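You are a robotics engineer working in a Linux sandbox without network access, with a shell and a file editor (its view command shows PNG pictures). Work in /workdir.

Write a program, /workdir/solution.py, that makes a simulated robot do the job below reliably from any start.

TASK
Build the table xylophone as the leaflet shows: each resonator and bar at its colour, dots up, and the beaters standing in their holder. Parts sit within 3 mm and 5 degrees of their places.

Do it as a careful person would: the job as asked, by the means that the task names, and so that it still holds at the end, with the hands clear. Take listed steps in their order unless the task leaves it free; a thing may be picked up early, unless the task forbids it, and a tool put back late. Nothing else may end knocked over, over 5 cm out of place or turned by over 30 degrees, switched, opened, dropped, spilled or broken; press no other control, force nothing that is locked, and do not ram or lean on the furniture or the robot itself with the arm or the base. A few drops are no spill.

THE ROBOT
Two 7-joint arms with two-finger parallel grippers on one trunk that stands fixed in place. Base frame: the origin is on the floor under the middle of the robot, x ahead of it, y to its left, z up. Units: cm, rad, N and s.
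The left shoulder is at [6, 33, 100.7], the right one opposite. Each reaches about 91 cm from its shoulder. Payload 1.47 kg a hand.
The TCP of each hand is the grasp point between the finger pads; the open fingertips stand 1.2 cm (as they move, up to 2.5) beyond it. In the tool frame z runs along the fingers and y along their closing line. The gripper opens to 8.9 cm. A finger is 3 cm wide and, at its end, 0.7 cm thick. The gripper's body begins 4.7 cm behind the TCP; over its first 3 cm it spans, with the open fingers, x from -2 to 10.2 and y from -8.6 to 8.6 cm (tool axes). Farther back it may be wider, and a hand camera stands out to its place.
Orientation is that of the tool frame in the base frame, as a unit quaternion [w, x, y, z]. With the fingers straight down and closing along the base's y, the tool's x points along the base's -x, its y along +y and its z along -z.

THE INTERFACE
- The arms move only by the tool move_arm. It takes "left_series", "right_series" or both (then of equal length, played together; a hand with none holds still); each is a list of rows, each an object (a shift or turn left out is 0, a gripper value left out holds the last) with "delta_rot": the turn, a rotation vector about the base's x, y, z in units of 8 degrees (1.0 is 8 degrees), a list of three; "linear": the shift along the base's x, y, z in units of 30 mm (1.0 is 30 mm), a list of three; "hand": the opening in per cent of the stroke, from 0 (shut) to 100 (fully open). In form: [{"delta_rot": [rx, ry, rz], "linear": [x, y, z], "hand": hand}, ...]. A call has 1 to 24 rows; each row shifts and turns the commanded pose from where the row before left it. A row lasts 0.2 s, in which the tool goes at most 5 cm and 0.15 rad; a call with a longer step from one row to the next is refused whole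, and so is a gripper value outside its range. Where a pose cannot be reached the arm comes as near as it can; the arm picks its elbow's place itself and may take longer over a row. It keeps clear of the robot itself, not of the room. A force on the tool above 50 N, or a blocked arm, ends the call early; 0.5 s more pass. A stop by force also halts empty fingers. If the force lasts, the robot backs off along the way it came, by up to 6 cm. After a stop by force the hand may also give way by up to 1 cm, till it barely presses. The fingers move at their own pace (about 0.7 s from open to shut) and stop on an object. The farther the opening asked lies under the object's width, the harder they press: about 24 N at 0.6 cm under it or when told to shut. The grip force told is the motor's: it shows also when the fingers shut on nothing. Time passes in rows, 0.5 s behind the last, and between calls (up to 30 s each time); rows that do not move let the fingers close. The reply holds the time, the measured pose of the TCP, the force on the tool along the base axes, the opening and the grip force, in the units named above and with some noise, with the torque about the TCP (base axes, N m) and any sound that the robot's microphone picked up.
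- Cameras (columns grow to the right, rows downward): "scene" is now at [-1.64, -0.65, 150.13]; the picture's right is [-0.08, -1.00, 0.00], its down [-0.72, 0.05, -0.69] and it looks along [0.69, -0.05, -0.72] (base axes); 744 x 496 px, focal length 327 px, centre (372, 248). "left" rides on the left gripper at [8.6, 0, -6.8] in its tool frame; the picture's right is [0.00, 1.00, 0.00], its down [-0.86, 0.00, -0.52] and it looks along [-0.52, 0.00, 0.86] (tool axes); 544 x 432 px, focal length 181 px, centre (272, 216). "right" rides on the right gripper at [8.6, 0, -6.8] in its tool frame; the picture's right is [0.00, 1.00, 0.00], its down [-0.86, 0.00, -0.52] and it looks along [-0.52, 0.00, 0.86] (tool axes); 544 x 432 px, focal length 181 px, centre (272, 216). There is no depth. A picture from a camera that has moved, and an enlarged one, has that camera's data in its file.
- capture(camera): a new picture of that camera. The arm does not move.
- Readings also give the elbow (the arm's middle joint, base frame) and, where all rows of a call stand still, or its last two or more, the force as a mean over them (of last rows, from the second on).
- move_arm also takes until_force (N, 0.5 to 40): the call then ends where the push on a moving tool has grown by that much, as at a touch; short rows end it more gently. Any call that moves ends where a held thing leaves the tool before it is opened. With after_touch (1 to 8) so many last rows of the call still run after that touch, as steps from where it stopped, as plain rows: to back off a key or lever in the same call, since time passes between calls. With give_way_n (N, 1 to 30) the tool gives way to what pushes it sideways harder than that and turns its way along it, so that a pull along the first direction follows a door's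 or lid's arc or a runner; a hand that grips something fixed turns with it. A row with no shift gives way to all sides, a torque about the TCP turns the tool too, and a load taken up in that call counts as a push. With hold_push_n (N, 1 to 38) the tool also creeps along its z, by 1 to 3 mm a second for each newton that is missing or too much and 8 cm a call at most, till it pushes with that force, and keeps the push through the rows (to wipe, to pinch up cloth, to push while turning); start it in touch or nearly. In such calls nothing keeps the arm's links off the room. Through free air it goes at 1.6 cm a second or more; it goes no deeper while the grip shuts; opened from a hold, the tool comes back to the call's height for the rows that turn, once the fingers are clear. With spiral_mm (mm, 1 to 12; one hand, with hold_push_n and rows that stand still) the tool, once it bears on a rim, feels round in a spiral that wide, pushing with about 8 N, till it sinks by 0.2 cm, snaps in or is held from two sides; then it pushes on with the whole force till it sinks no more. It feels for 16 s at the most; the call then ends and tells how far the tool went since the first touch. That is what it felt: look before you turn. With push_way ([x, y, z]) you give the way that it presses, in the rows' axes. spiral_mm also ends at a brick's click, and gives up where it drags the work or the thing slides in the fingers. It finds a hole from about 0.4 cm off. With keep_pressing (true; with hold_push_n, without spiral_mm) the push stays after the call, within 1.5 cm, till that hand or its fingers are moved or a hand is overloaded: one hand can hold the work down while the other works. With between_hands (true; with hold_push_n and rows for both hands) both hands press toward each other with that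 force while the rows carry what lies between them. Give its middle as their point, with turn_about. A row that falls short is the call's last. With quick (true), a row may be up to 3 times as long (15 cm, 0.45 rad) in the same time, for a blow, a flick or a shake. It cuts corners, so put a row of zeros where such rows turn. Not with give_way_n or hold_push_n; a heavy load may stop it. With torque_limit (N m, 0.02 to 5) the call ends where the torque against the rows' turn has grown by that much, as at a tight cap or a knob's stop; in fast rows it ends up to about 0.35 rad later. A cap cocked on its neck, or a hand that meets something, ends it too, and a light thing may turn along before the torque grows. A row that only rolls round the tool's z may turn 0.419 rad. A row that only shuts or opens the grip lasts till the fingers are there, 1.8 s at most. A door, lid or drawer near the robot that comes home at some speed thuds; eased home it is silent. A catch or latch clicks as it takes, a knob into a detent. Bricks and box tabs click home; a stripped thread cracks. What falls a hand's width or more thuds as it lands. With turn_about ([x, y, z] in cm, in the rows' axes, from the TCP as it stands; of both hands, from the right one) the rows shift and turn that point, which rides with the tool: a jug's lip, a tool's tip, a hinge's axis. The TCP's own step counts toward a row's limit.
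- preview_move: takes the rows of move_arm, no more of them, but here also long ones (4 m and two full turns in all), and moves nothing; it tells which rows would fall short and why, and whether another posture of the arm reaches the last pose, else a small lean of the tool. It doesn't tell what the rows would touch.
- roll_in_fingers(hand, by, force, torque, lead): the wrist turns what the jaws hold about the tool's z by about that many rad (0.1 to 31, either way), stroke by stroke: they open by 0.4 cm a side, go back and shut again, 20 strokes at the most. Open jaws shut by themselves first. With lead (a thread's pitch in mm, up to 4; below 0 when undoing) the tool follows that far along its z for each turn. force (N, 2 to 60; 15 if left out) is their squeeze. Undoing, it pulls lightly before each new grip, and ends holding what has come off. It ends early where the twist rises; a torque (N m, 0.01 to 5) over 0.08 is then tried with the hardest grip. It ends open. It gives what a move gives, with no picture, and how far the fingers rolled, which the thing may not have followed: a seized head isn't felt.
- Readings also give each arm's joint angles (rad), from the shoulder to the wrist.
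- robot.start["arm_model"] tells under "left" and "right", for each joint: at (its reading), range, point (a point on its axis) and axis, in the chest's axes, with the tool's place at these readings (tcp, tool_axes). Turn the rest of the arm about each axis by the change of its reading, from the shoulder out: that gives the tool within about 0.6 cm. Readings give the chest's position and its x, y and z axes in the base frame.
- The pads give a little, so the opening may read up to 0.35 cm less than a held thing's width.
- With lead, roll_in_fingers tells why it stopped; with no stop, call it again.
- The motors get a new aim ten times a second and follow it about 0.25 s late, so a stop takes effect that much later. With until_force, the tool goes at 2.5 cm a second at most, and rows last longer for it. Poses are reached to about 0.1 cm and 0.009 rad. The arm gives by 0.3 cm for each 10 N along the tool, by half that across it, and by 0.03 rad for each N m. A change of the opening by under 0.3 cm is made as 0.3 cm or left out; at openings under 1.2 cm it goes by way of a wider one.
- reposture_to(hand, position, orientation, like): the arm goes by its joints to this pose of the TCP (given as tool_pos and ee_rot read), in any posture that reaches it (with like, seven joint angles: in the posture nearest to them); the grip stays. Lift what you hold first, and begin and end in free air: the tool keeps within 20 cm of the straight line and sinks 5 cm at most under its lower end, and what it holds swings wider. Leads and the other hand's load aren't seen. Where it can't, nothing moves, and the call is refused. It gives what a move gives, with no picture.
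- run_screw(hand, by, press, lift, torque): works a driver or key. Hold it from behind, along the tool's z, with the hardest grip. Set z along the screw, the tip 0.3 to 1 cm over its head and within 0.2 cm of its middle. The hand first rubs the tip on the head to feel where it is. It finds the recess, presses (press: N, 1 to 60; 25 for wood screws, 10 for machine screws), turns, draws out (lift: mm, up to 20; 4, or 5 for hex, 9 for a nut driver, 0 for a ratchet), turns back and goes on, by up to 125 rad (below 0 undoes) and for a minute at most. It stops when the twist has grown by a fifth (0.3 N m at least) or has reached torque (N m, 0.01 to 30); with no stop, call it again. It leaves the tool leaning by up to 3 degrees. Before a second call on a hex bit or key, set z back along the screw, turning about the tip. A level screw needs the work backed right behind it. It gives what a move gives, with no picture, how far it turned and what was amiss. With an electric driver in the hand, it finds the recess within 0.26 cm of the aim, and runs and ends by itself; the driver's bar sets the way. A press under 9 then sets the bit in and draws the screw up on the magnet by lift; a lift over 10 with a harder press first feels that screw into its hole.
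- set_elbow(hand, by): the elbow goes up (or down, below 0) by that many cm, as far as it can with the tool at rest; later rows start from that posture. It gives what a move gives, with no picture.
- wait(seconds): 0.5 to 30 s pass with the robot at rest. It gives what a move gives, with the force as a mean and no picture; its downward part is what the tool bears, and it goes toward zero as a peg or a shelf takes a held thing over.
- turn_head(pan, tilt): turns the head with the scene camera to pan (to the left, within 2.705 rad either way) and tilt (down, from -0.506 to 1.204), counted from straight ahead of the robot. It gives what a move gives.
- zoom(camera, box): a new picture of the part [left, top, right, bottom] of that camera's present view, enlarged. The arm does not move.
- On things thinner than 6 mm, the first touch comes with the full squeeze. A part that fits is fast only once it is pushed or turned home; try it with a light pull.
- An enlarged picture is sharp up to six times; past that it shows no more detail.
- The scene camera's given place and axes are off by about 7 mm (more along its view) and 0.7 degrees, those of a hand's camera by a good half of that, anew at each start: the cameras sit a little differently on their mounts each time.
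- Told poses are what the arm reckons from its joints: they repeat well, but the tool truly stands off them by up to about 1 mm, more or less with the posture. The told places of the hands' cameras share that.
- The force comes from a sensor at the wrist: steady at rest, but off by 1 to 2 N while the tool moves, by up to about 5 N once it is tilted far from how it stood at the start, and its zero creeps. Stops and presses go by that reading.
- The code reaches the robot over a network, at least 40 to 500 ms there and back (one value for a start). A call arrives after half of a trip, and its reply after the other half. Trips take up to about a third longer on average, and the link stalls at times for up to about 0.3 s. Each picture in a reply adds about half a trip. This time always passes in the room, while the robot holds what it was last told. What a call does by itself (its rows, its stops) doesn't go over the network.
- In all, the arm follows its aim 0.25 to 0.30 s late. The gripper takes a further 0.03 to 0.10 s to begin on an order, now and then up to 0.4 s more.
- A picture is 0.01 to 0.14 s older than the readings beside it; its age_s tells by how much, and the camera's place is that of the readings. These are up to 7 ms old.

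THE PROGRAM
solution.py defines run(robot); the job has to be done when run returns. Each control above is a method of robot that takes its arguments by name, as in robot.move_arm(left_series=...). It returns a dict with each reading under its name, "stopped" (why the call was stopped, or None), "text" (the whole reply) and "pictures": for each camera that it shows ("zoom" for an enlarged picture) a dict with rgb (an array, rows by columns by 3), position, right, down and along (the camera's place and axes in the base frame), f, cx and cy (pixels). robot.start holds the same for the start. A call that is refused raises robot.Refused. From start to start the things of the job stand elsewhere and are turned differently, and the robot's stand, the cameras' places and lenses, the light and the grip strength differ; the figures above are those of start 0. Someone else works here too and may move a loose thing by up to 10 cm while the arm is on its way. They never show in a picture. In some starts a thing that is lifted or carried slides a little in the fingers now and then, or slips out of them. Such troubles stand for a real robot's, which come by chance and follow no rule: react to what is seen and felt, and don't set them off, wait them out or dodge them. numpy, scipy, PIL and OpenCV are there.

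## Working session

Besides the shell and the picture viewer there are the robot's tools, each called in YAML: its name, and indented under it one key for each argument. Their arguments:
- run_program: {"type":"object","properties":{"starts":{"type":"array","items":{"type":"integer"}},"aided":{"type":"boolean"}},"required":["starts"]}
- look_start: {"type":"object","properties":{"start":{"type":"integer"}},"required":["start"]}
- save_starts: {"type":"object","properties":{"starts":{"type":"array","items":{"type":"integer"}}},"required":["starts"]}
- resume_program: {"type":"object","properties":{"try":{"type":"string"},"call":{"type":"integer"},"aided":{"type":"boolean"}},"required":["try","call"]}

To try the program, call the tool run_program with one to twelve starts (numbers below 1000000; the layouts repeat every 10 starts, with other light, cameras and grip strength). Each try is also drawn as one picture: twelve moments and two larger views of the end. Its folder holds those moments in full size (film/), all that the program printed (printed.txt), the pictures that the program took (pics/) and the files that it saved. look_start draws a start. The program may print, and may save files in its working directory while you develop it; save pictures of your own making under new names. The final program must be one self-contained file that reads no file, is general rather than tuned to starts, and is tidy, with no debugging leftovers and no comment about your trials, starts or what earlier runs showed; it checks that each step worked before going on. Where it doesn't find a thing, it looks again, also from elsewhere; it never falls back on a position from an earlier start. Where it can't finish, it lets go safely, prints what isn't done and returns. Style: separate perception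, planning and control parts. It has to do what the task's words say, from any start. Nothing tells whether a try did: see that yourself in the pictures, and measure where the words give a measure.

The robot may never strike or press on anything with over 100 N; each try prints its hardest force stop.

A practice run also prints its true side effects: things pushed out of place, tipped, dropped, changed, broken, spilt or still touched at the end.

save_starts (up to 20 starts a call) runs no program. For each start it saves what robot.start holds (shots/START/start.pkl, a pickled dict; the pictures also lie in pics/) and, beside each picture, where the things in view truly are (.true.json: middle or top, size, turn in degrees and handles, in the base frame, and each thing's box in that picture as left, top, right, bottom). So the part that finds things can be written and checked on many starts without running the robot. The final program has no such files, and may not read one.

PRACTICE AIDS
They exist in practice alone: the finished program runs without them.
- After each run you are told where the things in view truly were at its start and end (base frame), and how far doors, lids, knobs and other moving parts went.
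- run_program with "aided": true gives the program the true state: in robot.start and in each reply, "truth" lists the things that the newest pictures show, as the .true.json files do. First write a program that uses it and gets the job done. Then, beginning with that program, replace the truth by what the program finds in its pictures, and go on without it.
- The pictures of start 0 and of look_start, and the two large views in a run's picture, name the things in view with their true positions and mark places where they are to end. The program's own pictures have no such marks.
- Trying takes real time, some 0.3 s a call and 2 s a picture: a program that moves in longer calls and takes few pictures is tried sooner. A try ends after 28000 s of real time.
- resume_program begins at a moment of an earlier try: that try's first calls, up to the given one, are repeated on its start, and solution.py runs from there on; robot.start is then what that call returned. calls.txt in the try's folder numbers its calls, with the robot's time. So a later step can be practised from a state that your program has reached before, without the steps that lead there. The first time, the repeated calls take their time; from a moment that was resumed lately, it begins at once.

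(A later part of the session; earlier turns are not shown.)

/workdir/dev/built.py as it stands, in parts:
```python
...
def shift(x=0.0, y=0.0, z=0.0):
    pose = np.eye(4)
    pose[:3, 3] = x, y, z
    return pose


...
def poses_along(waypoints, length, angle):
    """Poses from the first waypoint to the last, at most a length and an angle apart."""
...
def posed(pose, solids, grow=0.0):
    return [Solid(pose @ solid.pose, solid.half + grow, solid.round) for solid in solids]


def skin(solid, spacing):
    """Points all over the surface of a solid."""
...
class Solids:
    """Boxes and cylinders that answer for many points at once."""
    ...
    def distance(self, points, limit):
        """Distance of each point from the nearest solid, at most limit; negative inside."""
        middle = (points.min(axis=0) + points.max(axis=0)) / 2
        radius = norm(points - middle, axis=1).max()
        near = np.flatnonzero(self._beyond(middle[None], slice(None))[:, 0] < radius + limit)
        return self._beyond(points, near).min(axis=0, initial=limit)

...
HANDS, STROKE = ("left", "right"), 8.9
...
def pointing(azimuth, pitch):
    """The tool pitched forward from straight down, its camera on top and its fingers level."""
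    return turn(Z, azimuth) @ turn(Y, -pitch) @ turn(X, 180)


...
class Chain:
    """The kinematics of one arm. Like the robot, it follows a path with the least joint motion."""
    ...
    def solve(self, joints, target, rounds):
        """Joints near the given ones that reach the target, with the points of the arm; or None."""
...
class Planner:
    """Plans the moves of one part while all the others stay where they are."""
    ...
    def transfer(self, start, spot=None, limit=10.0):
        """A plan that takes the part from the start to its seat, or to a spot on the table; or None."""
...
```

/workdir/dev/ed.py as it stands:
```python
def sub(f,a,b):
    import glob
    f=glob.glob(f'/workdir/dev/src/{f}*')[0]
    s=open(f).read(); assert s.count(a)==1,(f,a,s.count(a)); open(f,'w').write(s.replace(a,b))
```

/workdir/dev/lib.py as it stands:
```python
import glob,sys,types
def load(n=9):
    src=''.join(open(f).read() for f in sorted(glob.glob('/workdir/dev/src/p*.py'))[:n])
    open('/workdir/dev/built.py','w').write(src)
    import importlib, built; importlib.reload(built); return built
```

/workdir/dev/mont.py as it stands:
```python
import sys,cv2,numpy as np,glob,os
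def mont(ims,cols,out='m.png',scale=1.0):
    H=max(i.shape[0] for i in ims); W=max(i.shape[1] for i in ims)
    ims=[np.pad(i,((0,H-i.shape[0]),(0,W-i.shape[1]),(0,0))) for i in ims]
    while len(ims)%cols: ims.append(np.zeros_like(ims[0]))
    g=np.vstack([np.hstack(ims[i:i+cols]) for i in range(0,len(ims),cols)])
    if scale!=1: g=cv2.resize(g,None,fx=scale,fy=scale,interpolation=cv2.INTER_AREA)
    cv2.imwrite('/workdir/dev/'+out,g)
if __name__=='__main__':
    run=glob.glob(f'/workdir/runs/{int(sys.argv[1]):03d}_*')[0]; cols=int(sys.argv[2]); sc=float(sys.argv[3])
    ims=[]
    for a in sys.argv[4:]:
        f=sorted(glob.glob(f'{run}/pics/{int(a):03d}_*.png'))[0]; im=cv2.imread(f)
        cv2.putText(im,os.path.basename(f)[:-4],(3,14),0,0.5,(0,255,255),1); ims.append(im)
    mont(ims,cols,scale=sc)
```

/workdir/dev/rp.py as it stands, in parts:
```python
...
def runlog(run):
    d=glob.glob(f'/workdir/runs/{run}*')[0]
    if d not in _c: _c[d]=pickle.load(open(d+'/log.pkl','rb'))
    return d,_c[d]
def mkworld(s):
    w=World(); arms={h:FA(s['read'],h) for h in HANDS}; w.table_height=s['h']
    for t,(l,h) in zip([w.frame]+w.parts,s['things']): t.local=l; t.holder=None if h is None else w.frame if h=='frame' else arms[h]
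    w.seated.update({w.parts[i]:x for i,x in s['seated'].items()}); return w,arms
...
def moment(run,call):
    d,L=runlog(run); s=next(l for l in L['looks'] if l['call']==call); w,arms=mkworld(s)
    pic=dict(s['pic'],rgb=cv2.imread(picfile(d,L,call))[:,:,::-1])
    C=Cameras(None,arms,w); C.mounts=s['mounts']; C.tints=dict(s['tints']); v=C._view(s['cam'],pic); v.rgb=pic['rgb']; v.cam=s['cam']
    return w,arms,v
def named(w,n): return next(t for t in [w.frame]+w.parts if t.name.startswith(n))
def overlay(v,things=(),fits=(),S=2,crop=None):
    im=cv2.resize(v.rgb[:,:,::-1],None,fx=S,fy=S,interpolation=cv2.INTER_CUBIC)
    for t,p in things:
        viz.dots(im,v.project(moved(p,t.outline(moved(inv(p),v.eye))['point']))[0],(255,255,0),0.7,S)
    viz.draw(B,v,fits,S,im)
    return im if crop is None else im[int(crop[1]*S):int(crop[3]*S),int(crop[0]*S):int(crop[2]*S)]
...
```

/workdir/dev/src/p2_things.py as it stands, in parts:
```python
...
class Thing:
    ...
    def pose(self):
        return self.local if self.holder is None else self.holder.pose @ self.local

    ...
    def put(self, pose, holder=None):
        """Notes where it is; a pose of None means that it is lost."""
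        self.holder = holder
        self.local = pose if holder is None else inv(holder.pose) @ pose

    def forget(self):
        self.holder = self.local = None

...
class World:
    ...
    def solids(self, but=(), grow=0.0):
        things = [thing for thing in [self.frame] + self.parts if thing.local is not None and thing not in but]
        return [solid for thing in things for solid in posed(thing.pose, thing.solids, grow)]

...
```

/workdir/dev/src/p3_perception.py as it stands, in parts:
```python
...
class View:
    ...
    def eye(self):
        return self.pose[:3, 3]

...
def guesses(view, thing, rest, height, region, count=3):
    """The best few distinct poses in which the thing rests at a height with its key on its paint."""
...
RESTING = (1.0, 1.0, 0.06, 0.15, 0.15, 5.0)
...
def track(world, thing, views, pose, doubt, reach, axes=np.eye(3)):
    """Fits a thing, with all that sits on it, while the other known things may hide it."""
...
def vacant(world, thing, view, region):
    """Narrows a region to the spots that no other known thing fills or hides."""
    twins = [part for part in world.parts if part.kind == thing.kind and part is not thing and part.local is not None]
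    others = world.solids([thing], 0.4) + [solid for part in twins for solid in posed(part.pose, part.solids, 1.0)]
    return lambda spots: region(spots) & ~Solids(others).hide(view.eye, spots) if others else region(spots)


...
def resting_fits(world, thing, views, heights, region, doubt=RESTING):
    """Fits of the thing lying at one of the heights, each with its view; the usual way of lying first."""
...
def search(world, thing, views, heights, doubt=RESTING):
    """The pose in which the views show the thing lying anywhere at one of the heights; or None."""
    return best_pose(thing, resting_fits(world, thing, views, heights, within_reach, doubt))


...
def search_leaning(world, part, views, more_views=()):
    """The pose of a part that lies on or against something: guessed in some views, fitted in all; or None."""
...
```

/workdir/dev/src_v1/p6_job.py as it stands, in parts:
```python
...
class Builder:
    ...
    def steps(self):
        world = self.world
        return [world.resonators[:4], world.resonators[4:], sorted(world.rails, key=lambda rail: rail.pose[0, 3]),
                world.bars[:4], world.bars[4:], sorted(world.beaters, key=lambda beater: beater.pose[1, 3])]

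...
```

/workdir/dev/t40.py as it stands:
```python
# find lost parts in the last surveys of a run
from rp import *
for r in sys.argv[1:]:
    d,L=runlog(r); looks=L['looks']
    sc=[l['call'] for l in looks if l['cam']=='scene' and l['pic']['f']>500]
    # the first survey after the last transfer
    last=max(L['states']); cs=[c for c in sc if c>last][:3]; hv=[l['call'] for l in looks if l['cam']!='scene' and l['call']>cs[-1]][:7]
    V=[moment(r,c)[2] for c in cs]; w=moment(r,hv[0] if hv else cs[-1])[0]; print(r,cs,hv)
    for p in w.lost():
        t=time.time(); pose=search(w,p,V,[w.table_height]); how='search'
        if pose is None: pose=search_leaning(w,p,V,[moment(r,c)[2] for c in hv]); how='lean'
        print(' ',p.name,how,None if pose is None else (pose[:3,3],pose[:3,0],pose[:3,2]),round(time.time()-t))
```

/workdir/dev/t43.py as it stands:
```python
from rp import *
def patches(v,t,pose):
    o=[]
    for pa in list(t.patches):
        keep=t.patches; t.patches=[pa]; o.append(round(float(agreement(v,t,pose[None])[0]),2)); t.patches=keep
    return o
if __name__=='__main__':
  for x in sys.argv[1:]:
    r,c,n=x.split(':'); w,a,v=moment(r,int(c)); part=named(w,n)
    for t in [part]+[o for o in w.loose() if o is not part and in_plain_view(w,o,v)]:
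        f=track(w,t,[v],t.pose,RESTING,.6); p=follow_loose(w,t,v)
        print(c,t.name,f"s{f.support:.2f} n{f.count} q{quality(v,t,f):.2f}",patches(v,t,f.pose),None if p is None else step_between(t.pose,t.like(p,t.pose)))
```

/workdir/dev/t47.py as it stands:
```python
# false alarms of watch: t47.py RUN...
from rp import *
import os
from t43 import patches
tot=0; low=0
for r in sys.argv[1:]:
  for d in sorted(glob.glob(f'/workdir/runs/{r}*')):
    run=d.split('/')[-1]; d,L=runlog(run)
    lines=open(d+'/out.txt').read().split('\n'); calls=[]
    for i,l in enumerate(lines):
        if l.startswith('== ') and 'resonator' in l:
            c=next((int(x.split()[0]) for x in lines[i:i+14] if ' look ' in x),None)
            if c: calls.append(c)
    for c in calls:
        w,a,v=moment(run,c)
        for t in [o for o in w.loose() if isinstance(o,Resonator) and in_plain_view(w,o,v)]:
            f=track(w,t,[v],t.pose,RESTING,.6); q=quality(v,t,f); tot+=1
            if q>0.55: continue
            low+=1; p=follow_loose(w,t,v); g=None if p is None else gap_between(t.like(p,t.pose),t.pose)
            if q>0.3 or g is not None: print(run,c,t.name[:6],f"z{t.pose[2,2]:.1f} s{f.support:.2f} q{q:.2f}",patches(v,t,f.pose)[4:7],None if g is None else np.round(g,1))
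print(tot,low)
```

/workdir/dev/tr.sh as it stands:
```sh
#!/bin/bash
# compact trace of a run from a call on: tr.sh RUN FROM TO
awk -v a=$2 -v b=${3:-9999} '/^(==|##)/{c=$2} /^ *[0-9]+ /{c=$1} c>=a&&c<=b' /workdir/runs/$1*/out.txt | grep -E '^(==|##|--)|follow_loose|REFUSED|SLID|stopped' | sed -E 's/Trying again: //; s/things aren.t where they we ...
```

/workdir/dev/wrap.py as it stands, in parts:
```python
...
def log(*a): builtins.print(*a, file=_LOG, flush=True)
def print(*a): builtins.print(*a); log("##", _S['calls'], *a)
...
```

```bash
cd /workdir/dev; export OMP_NUM_THREADS=1; PYTHONPATH=. python3 - <<'E'
from ed import sub
sub('p3','''    core = np.concatenate([skin(solid, 1.0) for solid in posed(pose, thing.solids[:2], -0.35)])
    return bool(others) and Solids(others).distance(core, 1.0).min() < -0.15
''','''    points = np.concatenate([skin(solid, 1.0) for solid in posed(pose, thing.solids)])
    return bool(others) and Solids(others).distance(points, 1.0).min() < -0.5
''')
E
(python3 t47.py 021 > o1.txt &  python3 t47.py 024 025 > o2.txt; wait); cat o1.txt o2.txt; python3 - <<'E'
from rp import *
for c in (162,180):
    w,a,v=moment('025_start37',c); t=named(w,'pink r')
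    print([np.round(f.pose[:2,3]).tolist() for _,f in resting_fits(w,t,[v],[w.table_height],lambda s:abs(s[:,1]-11)<5)])
E
python3 zv.py 4 40 024_start32:91:purple\ r 024_start32:193:blue\ r 024_start33:135:purple\ r 021_start39:30:yellow\ r
```

```text
021_start34 134 pink r z1.0 s0.63 q0.48 [0.86, 0.58, 0.0] [0.1 0. ]
021_start39 30 yellow z1.0 s0.57 q0.48 [0.84, 1.03, 0.0] [0.3 0. ]
153 4
024_start32 107 purple z1.0 s0.60 q0.33 [0.88, 1.03, 0.0] None
024_start32 193 blue r z1.0 s0.60 q0.43 [0.69, 1.03, 0.0] [0.2 0. ]
024_start32 307 purple z1.0 s0.60 q0.51 [0.92, 1.03, 0.0] [0.2 0. ]
024_start32 326 purple z1.0 s0.54 q0.45 [0.84, 1.03, 0.0] [0. 0.]
024_start33 135 purple z1.0 s0.56 q0.31 [0.78, 1.03, 0.0] None
024_start33 159 orange z0.1 s0.63 q0.49 [0.98, 0.71, 0.0] [0.2 3.3]
025_start34 137 pink r z1.0 s0.66 q0.51 [0.86, 0.58, 0.0] [0. 0.]
206 10
[]
[[54.0, 11.0]]
```

View /workdir/dev/m.png

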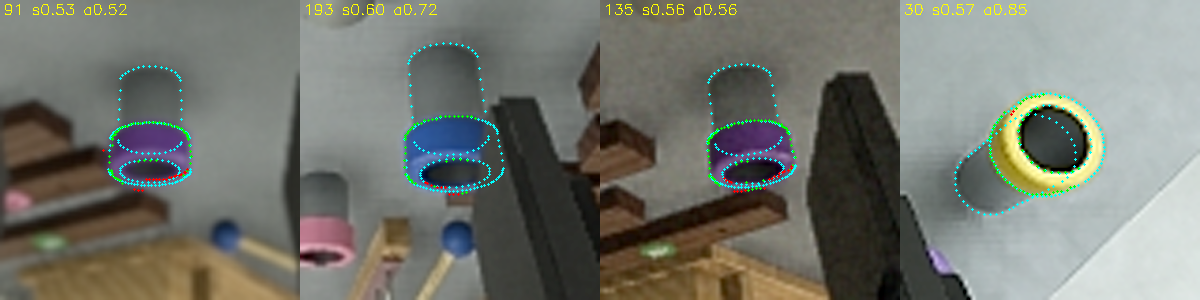

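```bash
cd /workdir/dev; grep -n "out of reach" ../runs/02[1-5]*/out.txt | cut -c1-150; awk '/^ +7[0-9] |^== (6|7)[0-9] |^## 7[0-9] /' ../runs/023_start36/out.txt | cut -c1-200; sed -n '70,78p' ../runs/023_start36/calls.txt | cut -c1-250
```

```text
../runs/021_start33/out.txt:207:## 153 Trying again: the left arm didn't get through: out of reach.
../runs/021_start33/out.txt:585:## 425 Trying again: the left arm didn't get through: out of reach.
../runs/021_start34/out.txt:242:## 170 Trying again: the right arm didn't get through: out of reach.
../runs/021_start34/out.txt:476:## 343 Trying again: the left arm didn't get through: out of reach.
../runs/022_start30/out.txt:627:## 450 Trying again: the left arm didn't get through: out of reach.
../runs/022_start34/out.txt:954:## 681 Trying again: the right arm didn't get through: out of reach.
../runs/022_start34/out.txt:980:## 701 Trying again: the left arm didn't get through: out of reach.
../runs/022_start34/out.txt:1006:## 721 Trying again: the left arm didn't get through: out of reach.
../runs/023_start32/out.txt:352:## 266 Trying again: the right arm didn't get through: out of reach.
../runs/023_start36/out.txt:102:## 83 Trying again: the left arm didn't get through: out of reach.
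== 65 cpu15 green resonator left c0.3/0.0  pick [57.94 44.37 81.76] az3.9 p50.0 r0.0 o5.0 place [77.77  3.46 86.62] az-8.2 p49.9 r0.0
  70 look left
  71 t110 move l n2 [57.96 44.41 84.26] az4.0 p49.8 r-0.1 w5.04 F[0.2, -0.1, 0.7]   
  72 t112 move l n8 [57.96 44.36 81.77] az3.9 p49.8 r0.0 w5.04 F[0.1, -0.4, 0.6] G  
  73 t113 move l n1 [57.96 44.36 81.78] az4.0 p49.8 r-0.1 w3.47 F[0.1, -0.4, 1.0]   
  74 t114 move l n3 [57.93 44.37 83.7 ] az3.9 p49.8 r0.0 w3.47 F[0.3, -0.1, 0.3]   
  75 t119 move l n21 [74.99  8.95 94.32] az-6.4 p49.9 r-0.1 w3.47 F[0.3, -0.1, 0.4]   
  76 t126 move l n24 [59.88 40.43 94.26] az2.8 p50.0 r-0.2 w3.47 F[0.3, -0.5, 0.6]   
  77 t129 move l n13 [58.01 44.3  83.77] az3.7 p50.0 r-0.1 w3.47 F[0.2, -0.2, 0.4]   
  78 look left
  79 t130 move l n2 [57.95 44.34 82.69] az3.5 p50.0 r-0.0 w3.47 F[0.3, -0.1, 0.5]   
70 108.9 s capture
71 110.0 s move_arm
72 112.2 s move_arm
73 113.2 s move_arm
74 114.5 s move_arm
75 119.4 s move_arm
76 125.6 s move_arm
77 128.8 s move_arm
78 128.9 s capture
```

```bash
cd /workdir/dev; for x in 021_start33:153 021_start33:425 021_start34:170 021_start34:343 022_start30:450 023_start32:266; do r=${x%:*}; c=${x#*:}; echo "--- $x"; awk -v c=$c '/^==/{buf=""} {if($0!~/^       /)buf=buf"\n"$0} /^##/&&$2==c{print buf; exit}' ../runs/$r/out.txt | grep -v look | cut -c1-130 | sed -n '2p;9,13p'; done; ls ../runs/023_start36
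```

```text
--- 021_start33:153
== 134 cpu18 blue resonator left c0.4/0.0  pick [56.84 42.63 80.4 ] az3.5 p50.0 r0.0 o5.0 place [78.61 -4.77 86.52] az-34.9 p50.0 
 143 t241 move l n1 [56.78 42.5  80.44] az3.6 p50.2 r-0.1 w3.36 F[0.1, 0.6, -1.1]   
 144 t242 move l n3 [56.78 42.49 82.38] az3.4 p50.2 r-0.1 w3.36 F[0.3, 0.4, -1.4]   
 145 t247 move l n22 [75.    2.93 92.88] az-28.5 p50.1 r-0.0 w3.36 F[0.1, 0.9, -1.1]   
 146 t248 move l n2 [75.04  2.97 92.88] az-28.4 p50.1 r-0.2 w3.36 F[0.2, 0.7, -1.1]   
 147 t249 move l n24 [75.05  2.86 92.96] az-28.4 p50.1 r-0.2 w3.36 F[0.1, 0.7, -1.3]   
--- 021_start33:425
== 406 cpu32 blue bar left c0.7/0.1  pick [80.79 32.92 77.21] az1.5 p56.0 r-0.0 o4.5 place [76.7  -5.41 88.72] az5.7 p56.0 r0.1
 415 t688 move l n8 [80.79 32.91 77.17] az1.5 p56.1 r-0.2 w4.51 F[0.2, 0.5, -1.0] G  
 416 t689 move l n1 [80.79 32.91 77.16] az1.5 p56.1 r-0.2 w3.19 F[0.2, 0.3, -0.9]   
 417 t690 move l n3 [80.74 32.92 79.23] az1.5 p56.1 r-0.2 w3.19 F[0.1, 0.2, -1.9]   
 418 t696 move l n24 [ 76.58  -3.82 100.14] az5.7 p55.9 r0.0 w3.19 F[0.5, 0.1, -1.7]   
 419 t697 move l n2 [ 76.6   -3.76 100.3 ] az5.5 p55.9 r0.1 w3.19 F[0.1, 0.4, -1.9]   
--- 021_start34:170
== 150 cpu19 purple resonator right c0.4/0.0  pick [ 57.83 -41.99  79.95] az-2.3 p50.0 r-0.0 o5.0 place [82.59 -8.94 86.35] az38.7
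 159 t278 move r n8 [ 57.79 -42.36  79.86] az-2.2 p50.1 r0.2 w5.0 F[0.3, -0.3, -0.5] G  
 160 t278 move r n1 [ 57.8  -42.35  79.88] az-2.2 p50.1 r0.2 w3.48 F[0.1, -0.2, -0.1]   
 161 t280 move r n3 [ 57.78 -42.3   81.83] az-2.0 p50.1 r0.1 w3.48 F[0.2, -0.7, -0.8]   
 162 t284 move r n20 [ 79.37 -12.99  92.27] az34.2 p50.0 r-0.4 w3.48 F[-0.1, -1.0, -1.3]   
 163 t285 move r n2 [ 79.39 -12.98  92.54] az34.1 p50.1 r-0.2 w3.48 F[0.1, -0.6, -0.7]   
--- 021_start34:343
== 325 cpu28 yellow bar left c0.3/0.0  pick [77.93 39.04 77.17] az0.5 p55.9 r0.0 o4.5 place [82.38  8.35 88.36] az-1.6 p56.0 r0.0
 334 t562 move l n1 [78.   39.14 77.12] az0.4 p55.8 r-0.0 w3.2 F[0.7, 0.1, 0.1]   
 335 t563 move l n3 [77.98 39.08 78.99] az0.4 p55.7 r-0.0 w3.2 F[0.6, -0.3, -1.1]   
 336 t567 move l n17 [81.3  15.16 92.82] az-1.0 p55.8 r-0.2 w3.2 F[0.8, 0.0, -1.3]   
 337 t568 move l n1 [81.39 15.25 92.68] az-1.0 p55.8 r-0.2 w3.2 F[0.9, -0.2, -1.1]   
 338 t569 move l n18 [81.4  15.18 92.77] az-1.0 p55.8 r-0.2 w3.2 F[0.9, -0.1, -1.1]   
--- 022_start30:450
== 437 cpu59 orange bar left c1.2/0.0  pick [64.73  3.89 77.14] az32.6 p56.0 r0.0 o4.5 place [80.88 12.86 88.61] az-1.1 p55.6 r0.1
 446 t848 move l n3 [64.24  3.85 79.35] az34.9 p56.0 r-0.1 w3.2 F[-0.2, -0.4, -1.0]   
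 447 t851 move l n14 [80.72 13.17 92.92] az0.2 p56.1 r-0.5 w3.2 F[-11.6, 5.7, 8.0]   
 448 t857 move l n24 [64.96  3.65 78.38] az31.3 p55.7 r0.6 w3.2 F[0.2, 0.0, 0.2]   
 449 t859 move l n23 [64.89  3.56 77.89] az31.2 p55.6 r0.5 w3.2 F[-0.3, -0.5, 1.4] G stopped in row 5 (left hand): the force on th
 450 t860 move l n1 [64.89  3.57 77.88] az31.2 p55.6 r0.5 w4.51 F[-0.1, -0.5, -0.1]   
--- 023_start32:266
== 251 cpu48 pink resonator right c0.2/0.0  pick [56.08 24.74 79.61] az38.4 p50.0 r-0.0 o5.0 place [ 76.5  -12.07  86.54] az26.7 p
 260 t510 move r n1 [55.9  24.67 79.59] az38.1 p50.4 r0.3 w3.36 F[-0.1, -0.2, 0.3]   
 261 t511 move r n3 [56.01 24.67 81.62] az38.1 p50.4 r0.3 w3.36 F[-0.1, -0.2, 0.0]   
 262 t516 move r n20 [ 76.36 -11.43  91.38] az27.7 p51.2 r-0.3 w3.36 F[-3.3, 5.0, 11.9]   
 263 t522 move r n24 [59.17 18.9  89.55] az35.8 p49.4 r0.3 w3.31 F[-0.2, -0.4, 0.1]   
 264 t528 move r n24 [59.15 18.88 84.7 ] az35.8 p49.3 r0.3 w3.31 F[-0.2, -0.2, 0.0] G  
calls.txt
film
film.png
log.pkl
out.txt
pics
printed.txt
solution.py
```

```bash
cd /workdir/dev; awk '/^ *14[4-9] |^ *15[0-5] |^## 15[0-5] /' ../runs/021_start33/out.txt | cut -c1-170; echo; awk '/^ *33[5-9] |^ *34[0-4] |^## 34[0-5] /' ../runs/021_start34/out.txt | cut -c1-170; diff <(sed -n '/^class Arm/,/^class Cameras/p' ../runs/021_start33/solution.py) <(sed -n '/^class Arm/,/^class Cameras/p' src/p5_control.py); diff <(sed -n '/^class Chain/,/^Grasp/p' ../runs/021_start33/solution.py) <(sed -n '/^class Chain/,/^Grasp/p' src/p4_planning.py)
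```

```text
 144 t242 move l n3 [56.78 42.49 82.38] az3.4 p50.2 r-0.1 w3.36 F[0.3, 0.4, -1.4]   
 145 t247 move l n22 [75.    2.93 92.88] az-28.5 p50.1 r-0.0 w3.36 F[0.1, 0.9, -1.1]   
 146 t248 move l n2 [75.04  2.97 92.88] az-28.4 p50.1 r-0.2 w3.36 F[0.2, 0.7, -1.1]   
 147 t249 move l n24 [75.05  2.86 92.96] az-28.4 p50.1 r-0.2 w3.36 F[0.1, 0.7, -1.3]   
 148 look left
 149 t254 move l n24 [61.12 34.05 83.82] az-28.8 p50.1 r0.1 w3.33 F[-0.2, 0.4, -1.1]   
 150 t257 move l n8 [57.09 43.17 81.14] az-28.7 p50.1 r0.2 w3.33 F[0.5, 0.5, -0.7]   
 151 t259 move l n13 [57.08 43.19 79.98] az-28.7 p50.1 r0.2 w3.33 F[0.2, 0.6, -0.5] G stopped in row 12 (left hand): the force on the tool changed by as much as was asked
 152 t260 move l n1 [57.08 43.19 79.98] az-28.7 p50.1 r0.2 w4.96 F[0.0, 0.8, -0.8]   
 153 t262 move l n4 [57.05 43.18 84.02] az-28.8 p50.1 r0.1 w4.96 F[-0.1, 0.3, -0.8]   
## 153 Trying again: the left arm didn't get through: out of reach.
 154 t265 move l n11 [ 57.01  43.18 106.08] az-28.7 p50.1 r0.2 w4.96 F[-0.2, 0.6, -1.2]   
 155 t269 repo l n0 [ 38.    55.99 107.92] az0.1 p45.2 r0.0 w4.96 F[-0.1, 0.3, -0.6]   

 335 t563 move l n3 [77.98 39.08 78.99] az0.4 p55.7 r-0.0 w3.2 F[0.6, -0.3, -1.1]   
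 336 t567 move l n17 [81.3  15.16 92.82] az-1.0 p55.8 r-0.2 w3.2 F[0.8, 0.0, -1.3]   
 337 t568 move l n1 [81.39 15.25 92.68] az-1.0 p55.8 r-0.2 w3.2 F[0.9, -0.2, -1.1]   
 338 t569 move l n18 [81.4  15.18 92.77] az-1.0 p55.8 r-0.2 w3.2 F[0.9, -0.1, -1.1]   
 339 look left
 340 t574 move l n20 [77.91 38.99 77.87] az0.3 p55.9 r0.1 w3.2 F[0.8, -0.1, -1.1]   
 341 t577 move l n13 [77.97 39.05 77.06] az0.3 p56.2 r0.1 w3.2 F[0.6, -0.6, -0.2] G stopped in row 10 (left hand): the force on the tool changed by as much as was asked; 
 342 t578 move l n1 [77.97 39.05 77.05] az0.3 p56.2 r0.1 w4.52 F[0.7, -0.3, -0.3]   
 343 t579 move l n4 [77.96 39.02 81.04] az0.3 p56.2 r0.1 w4.52 F[0.7, -0.2, -0.4]   
## 343 Trying again: the left arm didn't get through: out of reach.
 344 t582 move l n14 [ 59.91  38.97 106.12] az0.4 p56.2 r-0.0 w4.52 F[1.0, 0.0, -0.3]   
52c52
<         for (swing, elbow), (roll, bend) in product(((0.3, 0), (0.7, -0.7), (-0.1, 0.7)), wrists):
---
>         for (swing, elbow), (roll, bend) in product(((0.3, 0), (0.7, -0.7), (-0.1, 0.7), (-1.0, 1.2)), wrists):
92,95c92,104
<         """The best posture at the first waypoint for following them all, with its cost; or None."""
<         backwards = poses_along(waypoints, 3.0, 6.0)[::-1]
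<         options = [self.follow(joints, backwards, obstacles) for joints in self.postures(backwards[0])]
<         return min(((cost, track[-1]) for cost, track in filter(None, options)), key=lambda option: option[0], default=None)
---
>         """The best joints at the first waypoint for following them all; or None.
> 
>         Small differences grow where the upper arm passes upright, so the postures beside it must do too.
>         """
>         poses = poses_along(waypoints, 3.0, 6.0)
>         backwards = [self.follow(joints, poses[::-1], obstacles) for joints in self.postures(poses[-1])]
>         starts = [track[-1] for _, track in filter(None, backwards)] + self.postures(poses[0])
>         forwards = [self.follow(joints, poses, obstacles) for joints in starts]
>         swivel = np.array([0.15, 0, -0.15, 0, 0, 0, 0])
>         for _, track in sorted(filter(None, forwards), key=lambda option: option[0]):
>             if all(self.follow(track[0] + side * swivel, poses, obstacles) for side in (-1, 1)):
>                 return track[0]
>         return None
```

```bash
cd /workdir/dev; export OMP_NUM_THREADS=1; python3 - <<'E'
from rp import *
d,L=runlog('023_start36'); s=next(l for l in L['looks'] if l['call']==70); w,a=mkworld(s)
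ch=Chain(L['model']['left'],np.array(s['read']['chest position'])); j=np.array(s['read']['left_joint angles']); print(ch.limits.T); print(j)
P=a['left'].pose; up=P.copy(); up[2,3]=94.3; end=shift(77.77,3.46,94.3)@pointing(-8.2,49.9)
for p in poses_along([P,up,end],3,6):
    j,pts=ch.solve(j,p,20); print(p[:3,3],j,pts[3],pts[4])
for c in (78,):
    print(next(l for l in L['looks'] if l['call']==c)['read']['left_joint angles'])
E
```

```text
[[-3.05 -2.02 -3.05 -0.05 -3.05 -1.66 -3.05]
 [ 3.05  2.06  3.05  3.16  3.05  3.11  3.05]]
[ 1.79 -0.92 -1.81  2.51  0.67 -0.81 -1.28]
[57.97 44.39 84.26] [ 1.79 -0.92 -1.81  2.5   0.67 -0.81 -1.28] [ 16.22  55.31 117.56] [38.29 35.7  98.55]
[57.97 44.39 86.77] [ 1.75 -0.83 -1.74  2.51  0.76 -0.74 -1.29] [ 14.95  53.94 119.89] [ 38.33  35.69 101.1 ]
[57.97 44.39 89.28] [ 1.69 -0.73 -1.66  2.5   0.86 -0.67 -1.31] [ 13.55  52.22 122.17] [ 38.41  35.66 103.7 ]
[57.97 44.39 91.79] [ 1.62 -0.63 -1.57  2.48  0.97 -0.58 -1.34] [ 12.06  50.05 124.36] [ 38.54  35.62 106.36]
[57.97 44.39 94.3 ] [ 1.52 -0.52 -1.47  2.45  1.1  -0.47 -1.38] [ 10.54  47.22 126.48] [ 38.76  35.56 109.12]
[59.21 41.83 94.3 ] [ 1.65 -0.5  -1.53  2.42  1.1  -0.5  -1.34] [ 12.29  46.36 126.57] [ 39.69  33.31 108.91]
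[60.45 39.27 94.3 ] [ 1.78 -0.48 -1.6   2.39  1.11 -0.52 -1.31] [ 14.02  45.29 126.63] [ 40.68  31.06 108.75]
[61.68 36.72 94.3 ] [ 1.93 -0.47 -1.69  2.34  1.14 -0.54 -1.3 ] [ 15.72  44.13 126.57] [ 41.74  28.79 108.67]
[62.92 34.16 94.3 ] [ 2.08 -0.47 -1.77  2.29  1.17 -0.56 -1.31] [ 17.42  43.01 126.33] [ 42.91  26.48 108.7 ]
[64.16 31.6  94.3 ] [ 2.22 -0.49 -1.85  2.22  1.21 -0.59 -1.33] [ 19.17  42.01 125.86] [ 44.16  24.15 108.85]
[65.39 29.04 94.3 ] [ 2.35 -0.53 -1.92  2.15  1.25 -0.62 -1.37] [ 20.96  41.08 125.17] [ 45.49  21.79 109.06]
[66.63 26.48 94.3 ] [ 2.47 -0.57 -1.97  2.06  1.29 -0.66 -1.42] [ 22.74  40.11 124.3 ] [ 46.85  19.43 109.33]
[67.87 23.93 94.3 ] [ 2.58 -0.62 -2.01  1.97  1.33 -0.69 -1.47] [ 24.48  39.02 123.28] [ 48.25  17.07 109.62]
[69.11 21.37 94.3 ] [ 2.68 -0.67 -2.05  1.87  1.36 -0.73 -1.53] [ 26.13  37.77 122.14] [ 49.66  14.73 109.95]
[70.34 18.81 94.3 ] [ 2.78 -0.73 -2.08  1.76  1.39 -0.76 -1.59] [ 27.66  36.31 120.88] [ 51.12  12.41 110.31]
[71.58 16.25 94.3 ] [ 2.87 -0.79 -2.1   1.64  1.42 -0.79 -1.66] [ 29.07  34.65 119.47] [ 52.61  10.11 110.71]
[72.82 13.69 94.3 ] [ 2.97 -0.85 -2.12  1.5   1.45 -0.81 -1.74] [ 30.32  32.74 117.9 ] [ 54.16   7.85 111.17]
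[74.06 11.13 94.3 ] [ 3.06 -0.93 -2.14  1.34  1.48 -0.84 -1.83] [ 31.38  30.51 116.09] [ 55.79   5.65 111.71]
[75.29  8.58 94.3 ] [ 3.17 -1.01 -2.15  1.14  1.52 -0.87 -1.95] [ 32.18  27.8  113.91] [ 57.55   3.56 112.37]
[76.53  6.02 94.3 ] [ 3.31 -1.12 -2.14  0.84  1.57 -0.9  -2.14] [ 32.49  23.95 110.87] [ 59.61   1.78 113.34]Traceback (most recent call last):
  File "<stdin>", line 6, in <module>
TypeError: cannot unpack non-iterable NoneType object
```

```bash
cd /workdir/dev; export OMP_NUM_THREADS=1; python3 - <<'E'
from rp import *
d,L=runlog('023_start36'); s=L['states'][65]; w,a=mkworld(s)
chains={h:Chain(L['model'][h],np.array(s['read']['chest position'])) for h in HANDS}; ch=chains['left']
t=named(w,'green r'); plan=Planner(w,chains,t).transfer(t.pose,limit=2.6); print(plan.hand,plan.joints)
j=plan.joints
for p in poses_along(plan.approach+plan.carry,6,12):
    j,pts=ch.solve(j,p,20); print(p[:3,3],j,pts[3])
for l in L['looks']:
    if 65<l['call']<80: print(l['call'],l['read']['left_joint angles'])
E
awk '/^== 65/{f=1} f&&n++<6' ../runs/023_start36/out.txt | cut -c1-150
```

```text
left [ 1.47 -0.61 -1.21  2.03  1.93 -0.68 -2.27]
[ 57.94  44.37 106.16] [ 1.47 -0.61 -1.21  2.03  1.93 -0.68 -2.27] [  9.33  48.68 125.81]
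[ 57.94  44.37 106.16] [ 1.47 -0.61 -1.21  2.03  1.93 -0.68 -2.27] [  9.33  48.68 125.81]
[ 57.94  44.37 101.03] [ 1.4  -0.49 -1.27  2.19  1.81 -0.48 -2.07] [  8.91  46.01 127.34]
[57.94 44.37 95.89] [ 1.03 -0.06 -1.11  2.28  2.   -0.03 -2.04] [ 10.4   34.81 130.12]
[57.94 44.37 90.76] [ 0.89  0.14 -1.05  2.3   2.25  0.18 -2.22] [ 13.82  30.52 129.35]
[57.94 44.37 90.76] [ 0.89  0.14 -1.05  2.3   2.25  0.18 -2.22] [ 13.82  30.52 129.35]
[57.94 44.37 86.26] [ 0.86  0.32 -1.04  2.33  2.37  0.36 -2.25] [ 17.13  27.03 127.69]
[57.94 44.37 81.76] [ 0.81  0.49 -1.    2.34  2.48  0.51 -2.26] [ 20.5   24.21 125.2 ]
[57.94 44.37 85.92] [ 0.87  0.34 -1.05  2.34  2.38  0.37 -2.24] [ 17.41  26.57 127.47]
[57.94 44.37 90.09] [ 0.93  0.18 -1.09  2.31  2.26  0.22 -2.21] [ 14.32  29.66 129.12]
[57.94 44.38 94.26] [ 0.97  0.01 -1.08  2.29  2.11  0.05 -2.12] [ 11.46  33.22 129.99]
[60.42 39.26 94.26] [ 1.01  0.12 -1.01  2.23  2.14  0.04 -2.03] [ 13.18  29.95 129.46]
[62.9  34.15 94.26] [ 1.02  0.23 -0.92  2.15  2.11  0.03 -1.9 ] [ 14.7   26.9  128.54]
[65.38 29.04 94.26] [ 0.98  0.32 -0.8   2.06  2.03 -0.   -1.73] [ 16.19  24.48 127.38]
[67.85 23.92 94.26] [ 0.9   0.39 -0.62  1.97  1.84 -0.06 -1.49] [ 17.86  23.01 126.14]
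[70.33 18.81 94.26] [ 0.85  0.46 -0.5   1.94  1.34 -0.11 -0.96] [ 19.22  21.77 124.93]
[72.81 13.7  94.26] [ 1.02  0.62 -0.69  1.83  1.16  0.01 -0.66] [ 19.49  17.44 122.23]
[75.29  8.58 94.26] [ 1.08  0.78 -0.8   1.67  1.08  0.12 -0.47] [ 20.22  14.23 118.96]
[77.77  3.47 94.26] [ 1.08  0.94 -0.86  1.46  1.01  0.23 -0.3 ] [ 21.54  12.2  115.3 ]
[77.77  3.47 90.44] [ 1.04  0.98 -0.78  1.46  1.07  0.16 -0.35] [ 22.54  12.08 113.98]
[77.77  3.46 86.62] [ 0.99  1.03 -0.69  1.43  1.12  0.08 -0.41] [ 23.7   12.13 112.46]
68 [1.649, -0.679, -1.607, 2.489, 0.923, -0.621, -1.328]
70 [1.789, -0.916, -1.812, 2.506, 0.672, -0.808, -1.285]
78 [1.747, -1.412, -1.606, 2.419, 0.794, -1.107, -1.791]
== 65 cpu15 green resonator left c0.3/0.0  pick [57.94 44.37 81.76] az3.9 p50.0 r0.0 o5.0 place [77.77  3.46 86.62] az-8.2 p49.9 r0.0
  66 t104 repo l n0 [ 57.94  44.36 106.15] az3.9 p50.1 r0.0 w0.0 F[0.2, -0.1, 0.7]   
  67 t107 move l n8 [58.   44.37 90.76] az3.9 p49.8 r-0.1 w5.04 F[0.1, -0.1, 0.6]   
  68 look left
       follow_loose green resonator [ 0.02  0.06 -0.01  0.   -0.    0.  ] s0.99 n100
  69 t109 move l n6 [57.97 44.39 84.26] az4.0 p49.8 r-0.1 w5.04 F[0.3, -0.1, 0.7]   
```

```bash
cd /workdir/dev; export OMP_NUM_THREADS=1; PYTHONPATH=. python3 - <<'E'
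from ed import sub
sub('p4','''        steps = np.abs(np.diff(track, axis=0, prepend=track[:1]))
        cost = (np.exp(-margin / 0.25) + 0.5 * np.exp(-room / 1.5) + 2 * steps.max() + 0.03 * steps.sum()
''','''        steps = np.abs(np.diff(track, axis=0, prepend=track[:1]))
        bend = np.hypot(track[:, 1], track[:, 5]).min()
        cost = (np.exp(-margin / 0.25) + np.exp(-bend / 0.2) + 0.5 * np.exp(-room / 1.5) + 2 * steps.max() + 0.03 * steps.sum()
''')
E
./tr.sh 023_start33 150 | grep -v " fl " | tail -12; python3 t40.py 023_start33 2>&1 | tail -5
```

```text
== 330 yellow res left c2.2/0.5 STAGE pick [67.1 33.1 77.4] az49.7 p28.8 o5.0 place [55.3 32.0 77.5] az81.9 p30.4 r-10.0
## 333 MOVED.
== 345 yellow res left c4.0/0.6 STAGE pick [70.9 37.2 77.7] az54.6 p41.1 r-10.0 o5.0 place [55.8 36.5 77.7] az116.7 p44.2 r20.0
## 348 MOVED.
== 360 yellow res left c3.7/0.5 STAGE pick [66.6 33.7 77.4] az42.5 p28.8 o5.0 place [60.7 38.3 77.5] az-158.1 p30.4 r-10.0
## 363 MOVED.
== 375 yellow res left c3.0/0.5 STAGE pick [66.6 33.7 77.4] az42.6 p28.8 o5.0 place [58.9 36. 77.5] az180.0 p28.8
## 378 MOVED.
== 390 yellow res left c3.0/0.5 STAGE pick [66.8 33.6 77.4] az44.6 p28.8 o5.0 place [58.9 36. 77.5] az180.0 p28.8
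## 393 MOVED.
## 393 Stopped: no way was found for the orange res and the yellow resonator.
## 395 Not in place: orange res, yellow resonator, teal resonator, blue resonator, purple resonator, pink resonator, pin rail 1, pin ra
Traceback (most recent call last):
  File "/workdir/dev/t40.py", line 7, in <module>
    last=max(L['states']); cs=[c for c in sc if c>last][:3]; hv=[l['call'] for l in looks if l['cam']!='scene' and l['call']>cs[-1]][:7]
                                                                                                                             ~~^^^^
IndexError: list index out of range
```

```bash
cd /workdir/dev; export OMP_NUM_THREADS=1; python3 - <<'E'
from rp import *
r='023_start33'; d,L=runlog(r); looks=L['looks']
cs=[l['call'] for l in looks if l['cam']=='scene' and l['pic']['f']>500 and 378<l['call']<390][:3]; print(cs)
V=[moment(r,c)[2] for c in cs]; w=moment(r,cs[-1])[0]
for n in ('yellow r','orange r'):
    p=named(w,n); p.forget()
for n in ('yellow r','orange r'):
    p=named(w,n); t=time.time(); pose=search(w,p,V,[w.table_height]); how='search'
    if pose is None: pose=search_leaning(w,p,V); how='lean'
    print(' ',p.name,how,None if pose is None else (pose[:3,3],pose[:3,2]),round(time.time()-t)); p.put(pose)
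mont([overlay(v,[(t,t.pose) for t in w.resonators[1:3] if t.local is not None],S=0.8) for v in V[:2]],2)
E
```

```text
[383, 384, 385]
  yellow resonator lean None 36
  orange resonator search (array([96.13,  9.96, 75.98]), array([ 0.95, -0.32,  0.06])) 1
```

View /workdir/dev/m.png

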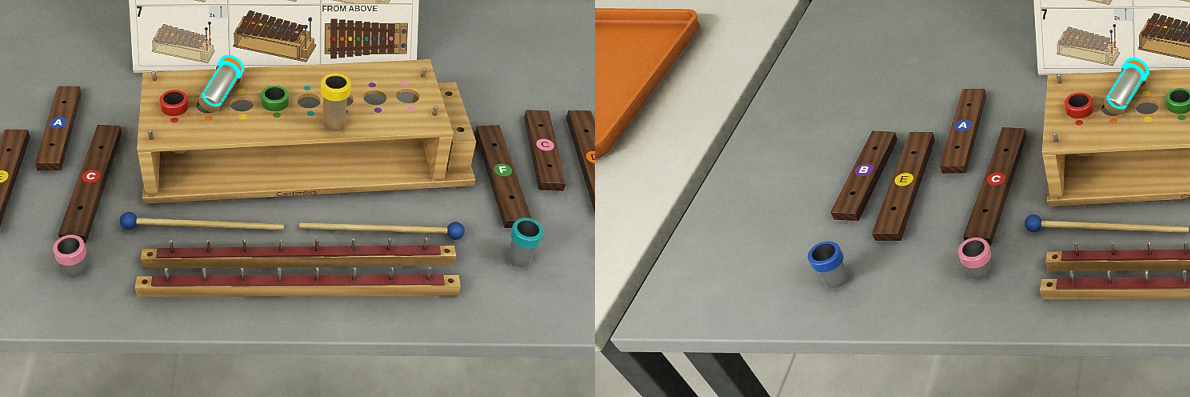

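```bash
cd /workdir/dev; export OMP_NUM_THREADS=1; python3 - <<'E'
from rp import *
from t43 import patches
r='023_start33'; d,L=runlog(r)
V=[moment(r,c)[2] for c in (383,384,385)]; w=moment(r,385)[0]
p=named(w,'yellow r'); p.forget(); named(w,'orange r').forget()
for v in V:
  for sc,pose in guesses(v,p,p.rests[0],w.table_height+9.44,vacant(w,p,v,within_reach)):
    f=track(w,p,V,pose,RESTING,.7); print(sc,f.pose[:3,3],f.support,f.count,patches(v,p,f.pose))
v=V[0]
for h in np.arange(14,18.1,0.6):
    print(h,[(round(s,2),q[:3,3]) for s,q in guesses(v,p,np.eye(4),w.table_height+h,vacant(w,p,v,within_reach),1)])
E
```

```text
0.6756336270331922 [59.78 32.48 90.1 ] 0.19047619047619047 24 [0.48, 0.58, 0.56, 0.73, 0.69, 0.88, 0.0]
0.5862028664841977 [57.79 31.55 90.1 ] 0.11594202898550725 16 [0.6, 0.58, 0.4, 0.4, 0.75, 0.96, 0.0]
0.5734808084551358 [60.46 31.17 90.1 ] 0.10303030303030303 17 [0.33, 0.83, 0.38, 0.32, 0.74, 1.03, 0.0]
0.625923490963901 [60.48 31.28 90.1 ] 0.09202453987730061 15 [0.19, 1.03, 0.53, 0.53, 0.95, 0.86, 0.0]
0.5771384088199281 [59.79 32.48 90.1 ] 0.19047619047619047 24 [0.17, 1.03, 0.53, 0.53, 0.97, 0.7, 0.0]
0.5562695822086674 [68.99  0.52 90.1 ] 0.023809523809523808 3 [0.44, 0.58, 0.49, 0.49, 0.72, 0.58, 0.0]
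0.5798771046131762 [75.89 -1.75 90.1 ] 0.0658682634730539 11 [0.45, 0.89, 0.52, 0.67, 0.65, 0.31, 0.0]
0.5454573430771371 [74.41 -4.22 90.09] 0.8990825688073395 196 [1.03, 1.03, 1.03, 1.03, 0.78, 0.03, 0.0]
0.5441880179681876 [74.49 -1.26 90.1 ] 0.07051282051282051 11 [0.47, 0.8, 0.55, 0.41, 0.68, 0.4, 0.0]
14.0 [(np.float64(0.66), array([61.23, 33.56, 88.16]))]
14.6 [(np.float64(0.68), array([60.67, 33.18, 88.76]))]
15.2 [(np.float64(0.68), array([60.27, 32.78, 89.36]))]
15.799999999999999 [(np.float64(0.68), array([59.66, 32.55, 89.96]))]
16.4 [(np.float64(0.68), array([58.83, 32.36, 90.56]))]
17.0 [(np.float64(0.67), array([58.27, 31.98, 91.16]))]
17.599999999999998 [(np.float64(0.66), array([57.63, 31.56, 91.76]))]
```

```bash
cd /workdir/dev; export OMP_NUM_THREADS=1; PYTHONPATH=. python3 - <<'E'
from ed import sub
sub('p2','''# Points that show a paint (or, unless present, anything else) where their normals face the eye.
Patch = namedtuple("Patch", "points normals paint present")''','''# Points that show a paint (or, unless present, anything else) where their normals face the eye.
# doubt is high for shiny metal, which may mirror any colour.
Patch = namedtuple("Patch", "points normals paint present doubt", defaults=[0.03])''')
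sub('p2','''(self.length - 0.5) * Z, out, "grey", True),''','''(self.length - 0.5) * Z, out, "grey", True, 0.3),''')
sub('p3','''        logs += weight * np.log(0.03 + (match * facing).sum(axis=1) / np.maximum(facing.sum(axis=1), 1))
''','''        share = (match * facing).sum(axis=1) / np.maximum(facing.sum(axis=1), 1)
        logs += weight * np.log(np.maximum(share + 0.03, patch.doubt))
''')
E
python3 - <<'E' > o1.txt &
from rp import *
r='023_start33'; d,L=runlog(r); looks=L['looks']
V=[moment(r,c)[2] for c in (383,384,385)]; w=moment(r,385)[0]
for n in ('yellow r','orange r'): named(w,n).forget()
for n in ('yellow r','orange r'):
    p=named(w,n); t=time.time(); pose=search_leaning(w,p,V); how='lean'
    print(' ',p.name,how,None if pose is None else (pose[:3,3],pose[:3,2]),round(time.time()-t)); p.put(pose)
E
python3 t48.py 024 > o2.txt; wait; cat o1.txt o2.txt; cat sv.py
```

```text
  yellow resonator lean None 34
  orange resonator lean None 53
024_start30 192 red resonator z0.05 [  1.4 174.2] [0. 0.]
024_start30 10
024_start32 284 teal resonator z0.47 [ 2.  23.4] [0.  0.4]
024_start32 6
024_start33 8
024_start36 8
# survey regression on logged runs: sv.py RUN...
from rp import *
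import re
for r in sys.argv[1:]:
    d,L=runlog(r); cs=[l['call'] for l in L['looks'] if l['cam']=='scene' and l['pic']['f']>500 and not np.allclose(l['mounts']['scene'],np.eye(4))][:3]
    V=[moment(r,c)[2] for c in cs]; w=moment(r,cs[0])[0]; t=time.time(); o=[]
    for p in w.lost():
        pose=search(w,p,V,[w.table_height])
        if pose is None: o.append(p.name+' LOST'); continue
        p.put(pose); q=max(quality(v,p,track(w,p,[v],pose,RESTING,.5)) for v in V)
        if q<0.7 or isinstance(p,Beater): o.append(f"{p.name} {q:.2f} {pose[:2,3]} {heading(pose[:3,2]):.0f}")
    print(r,round(time.time()-t),o)
```

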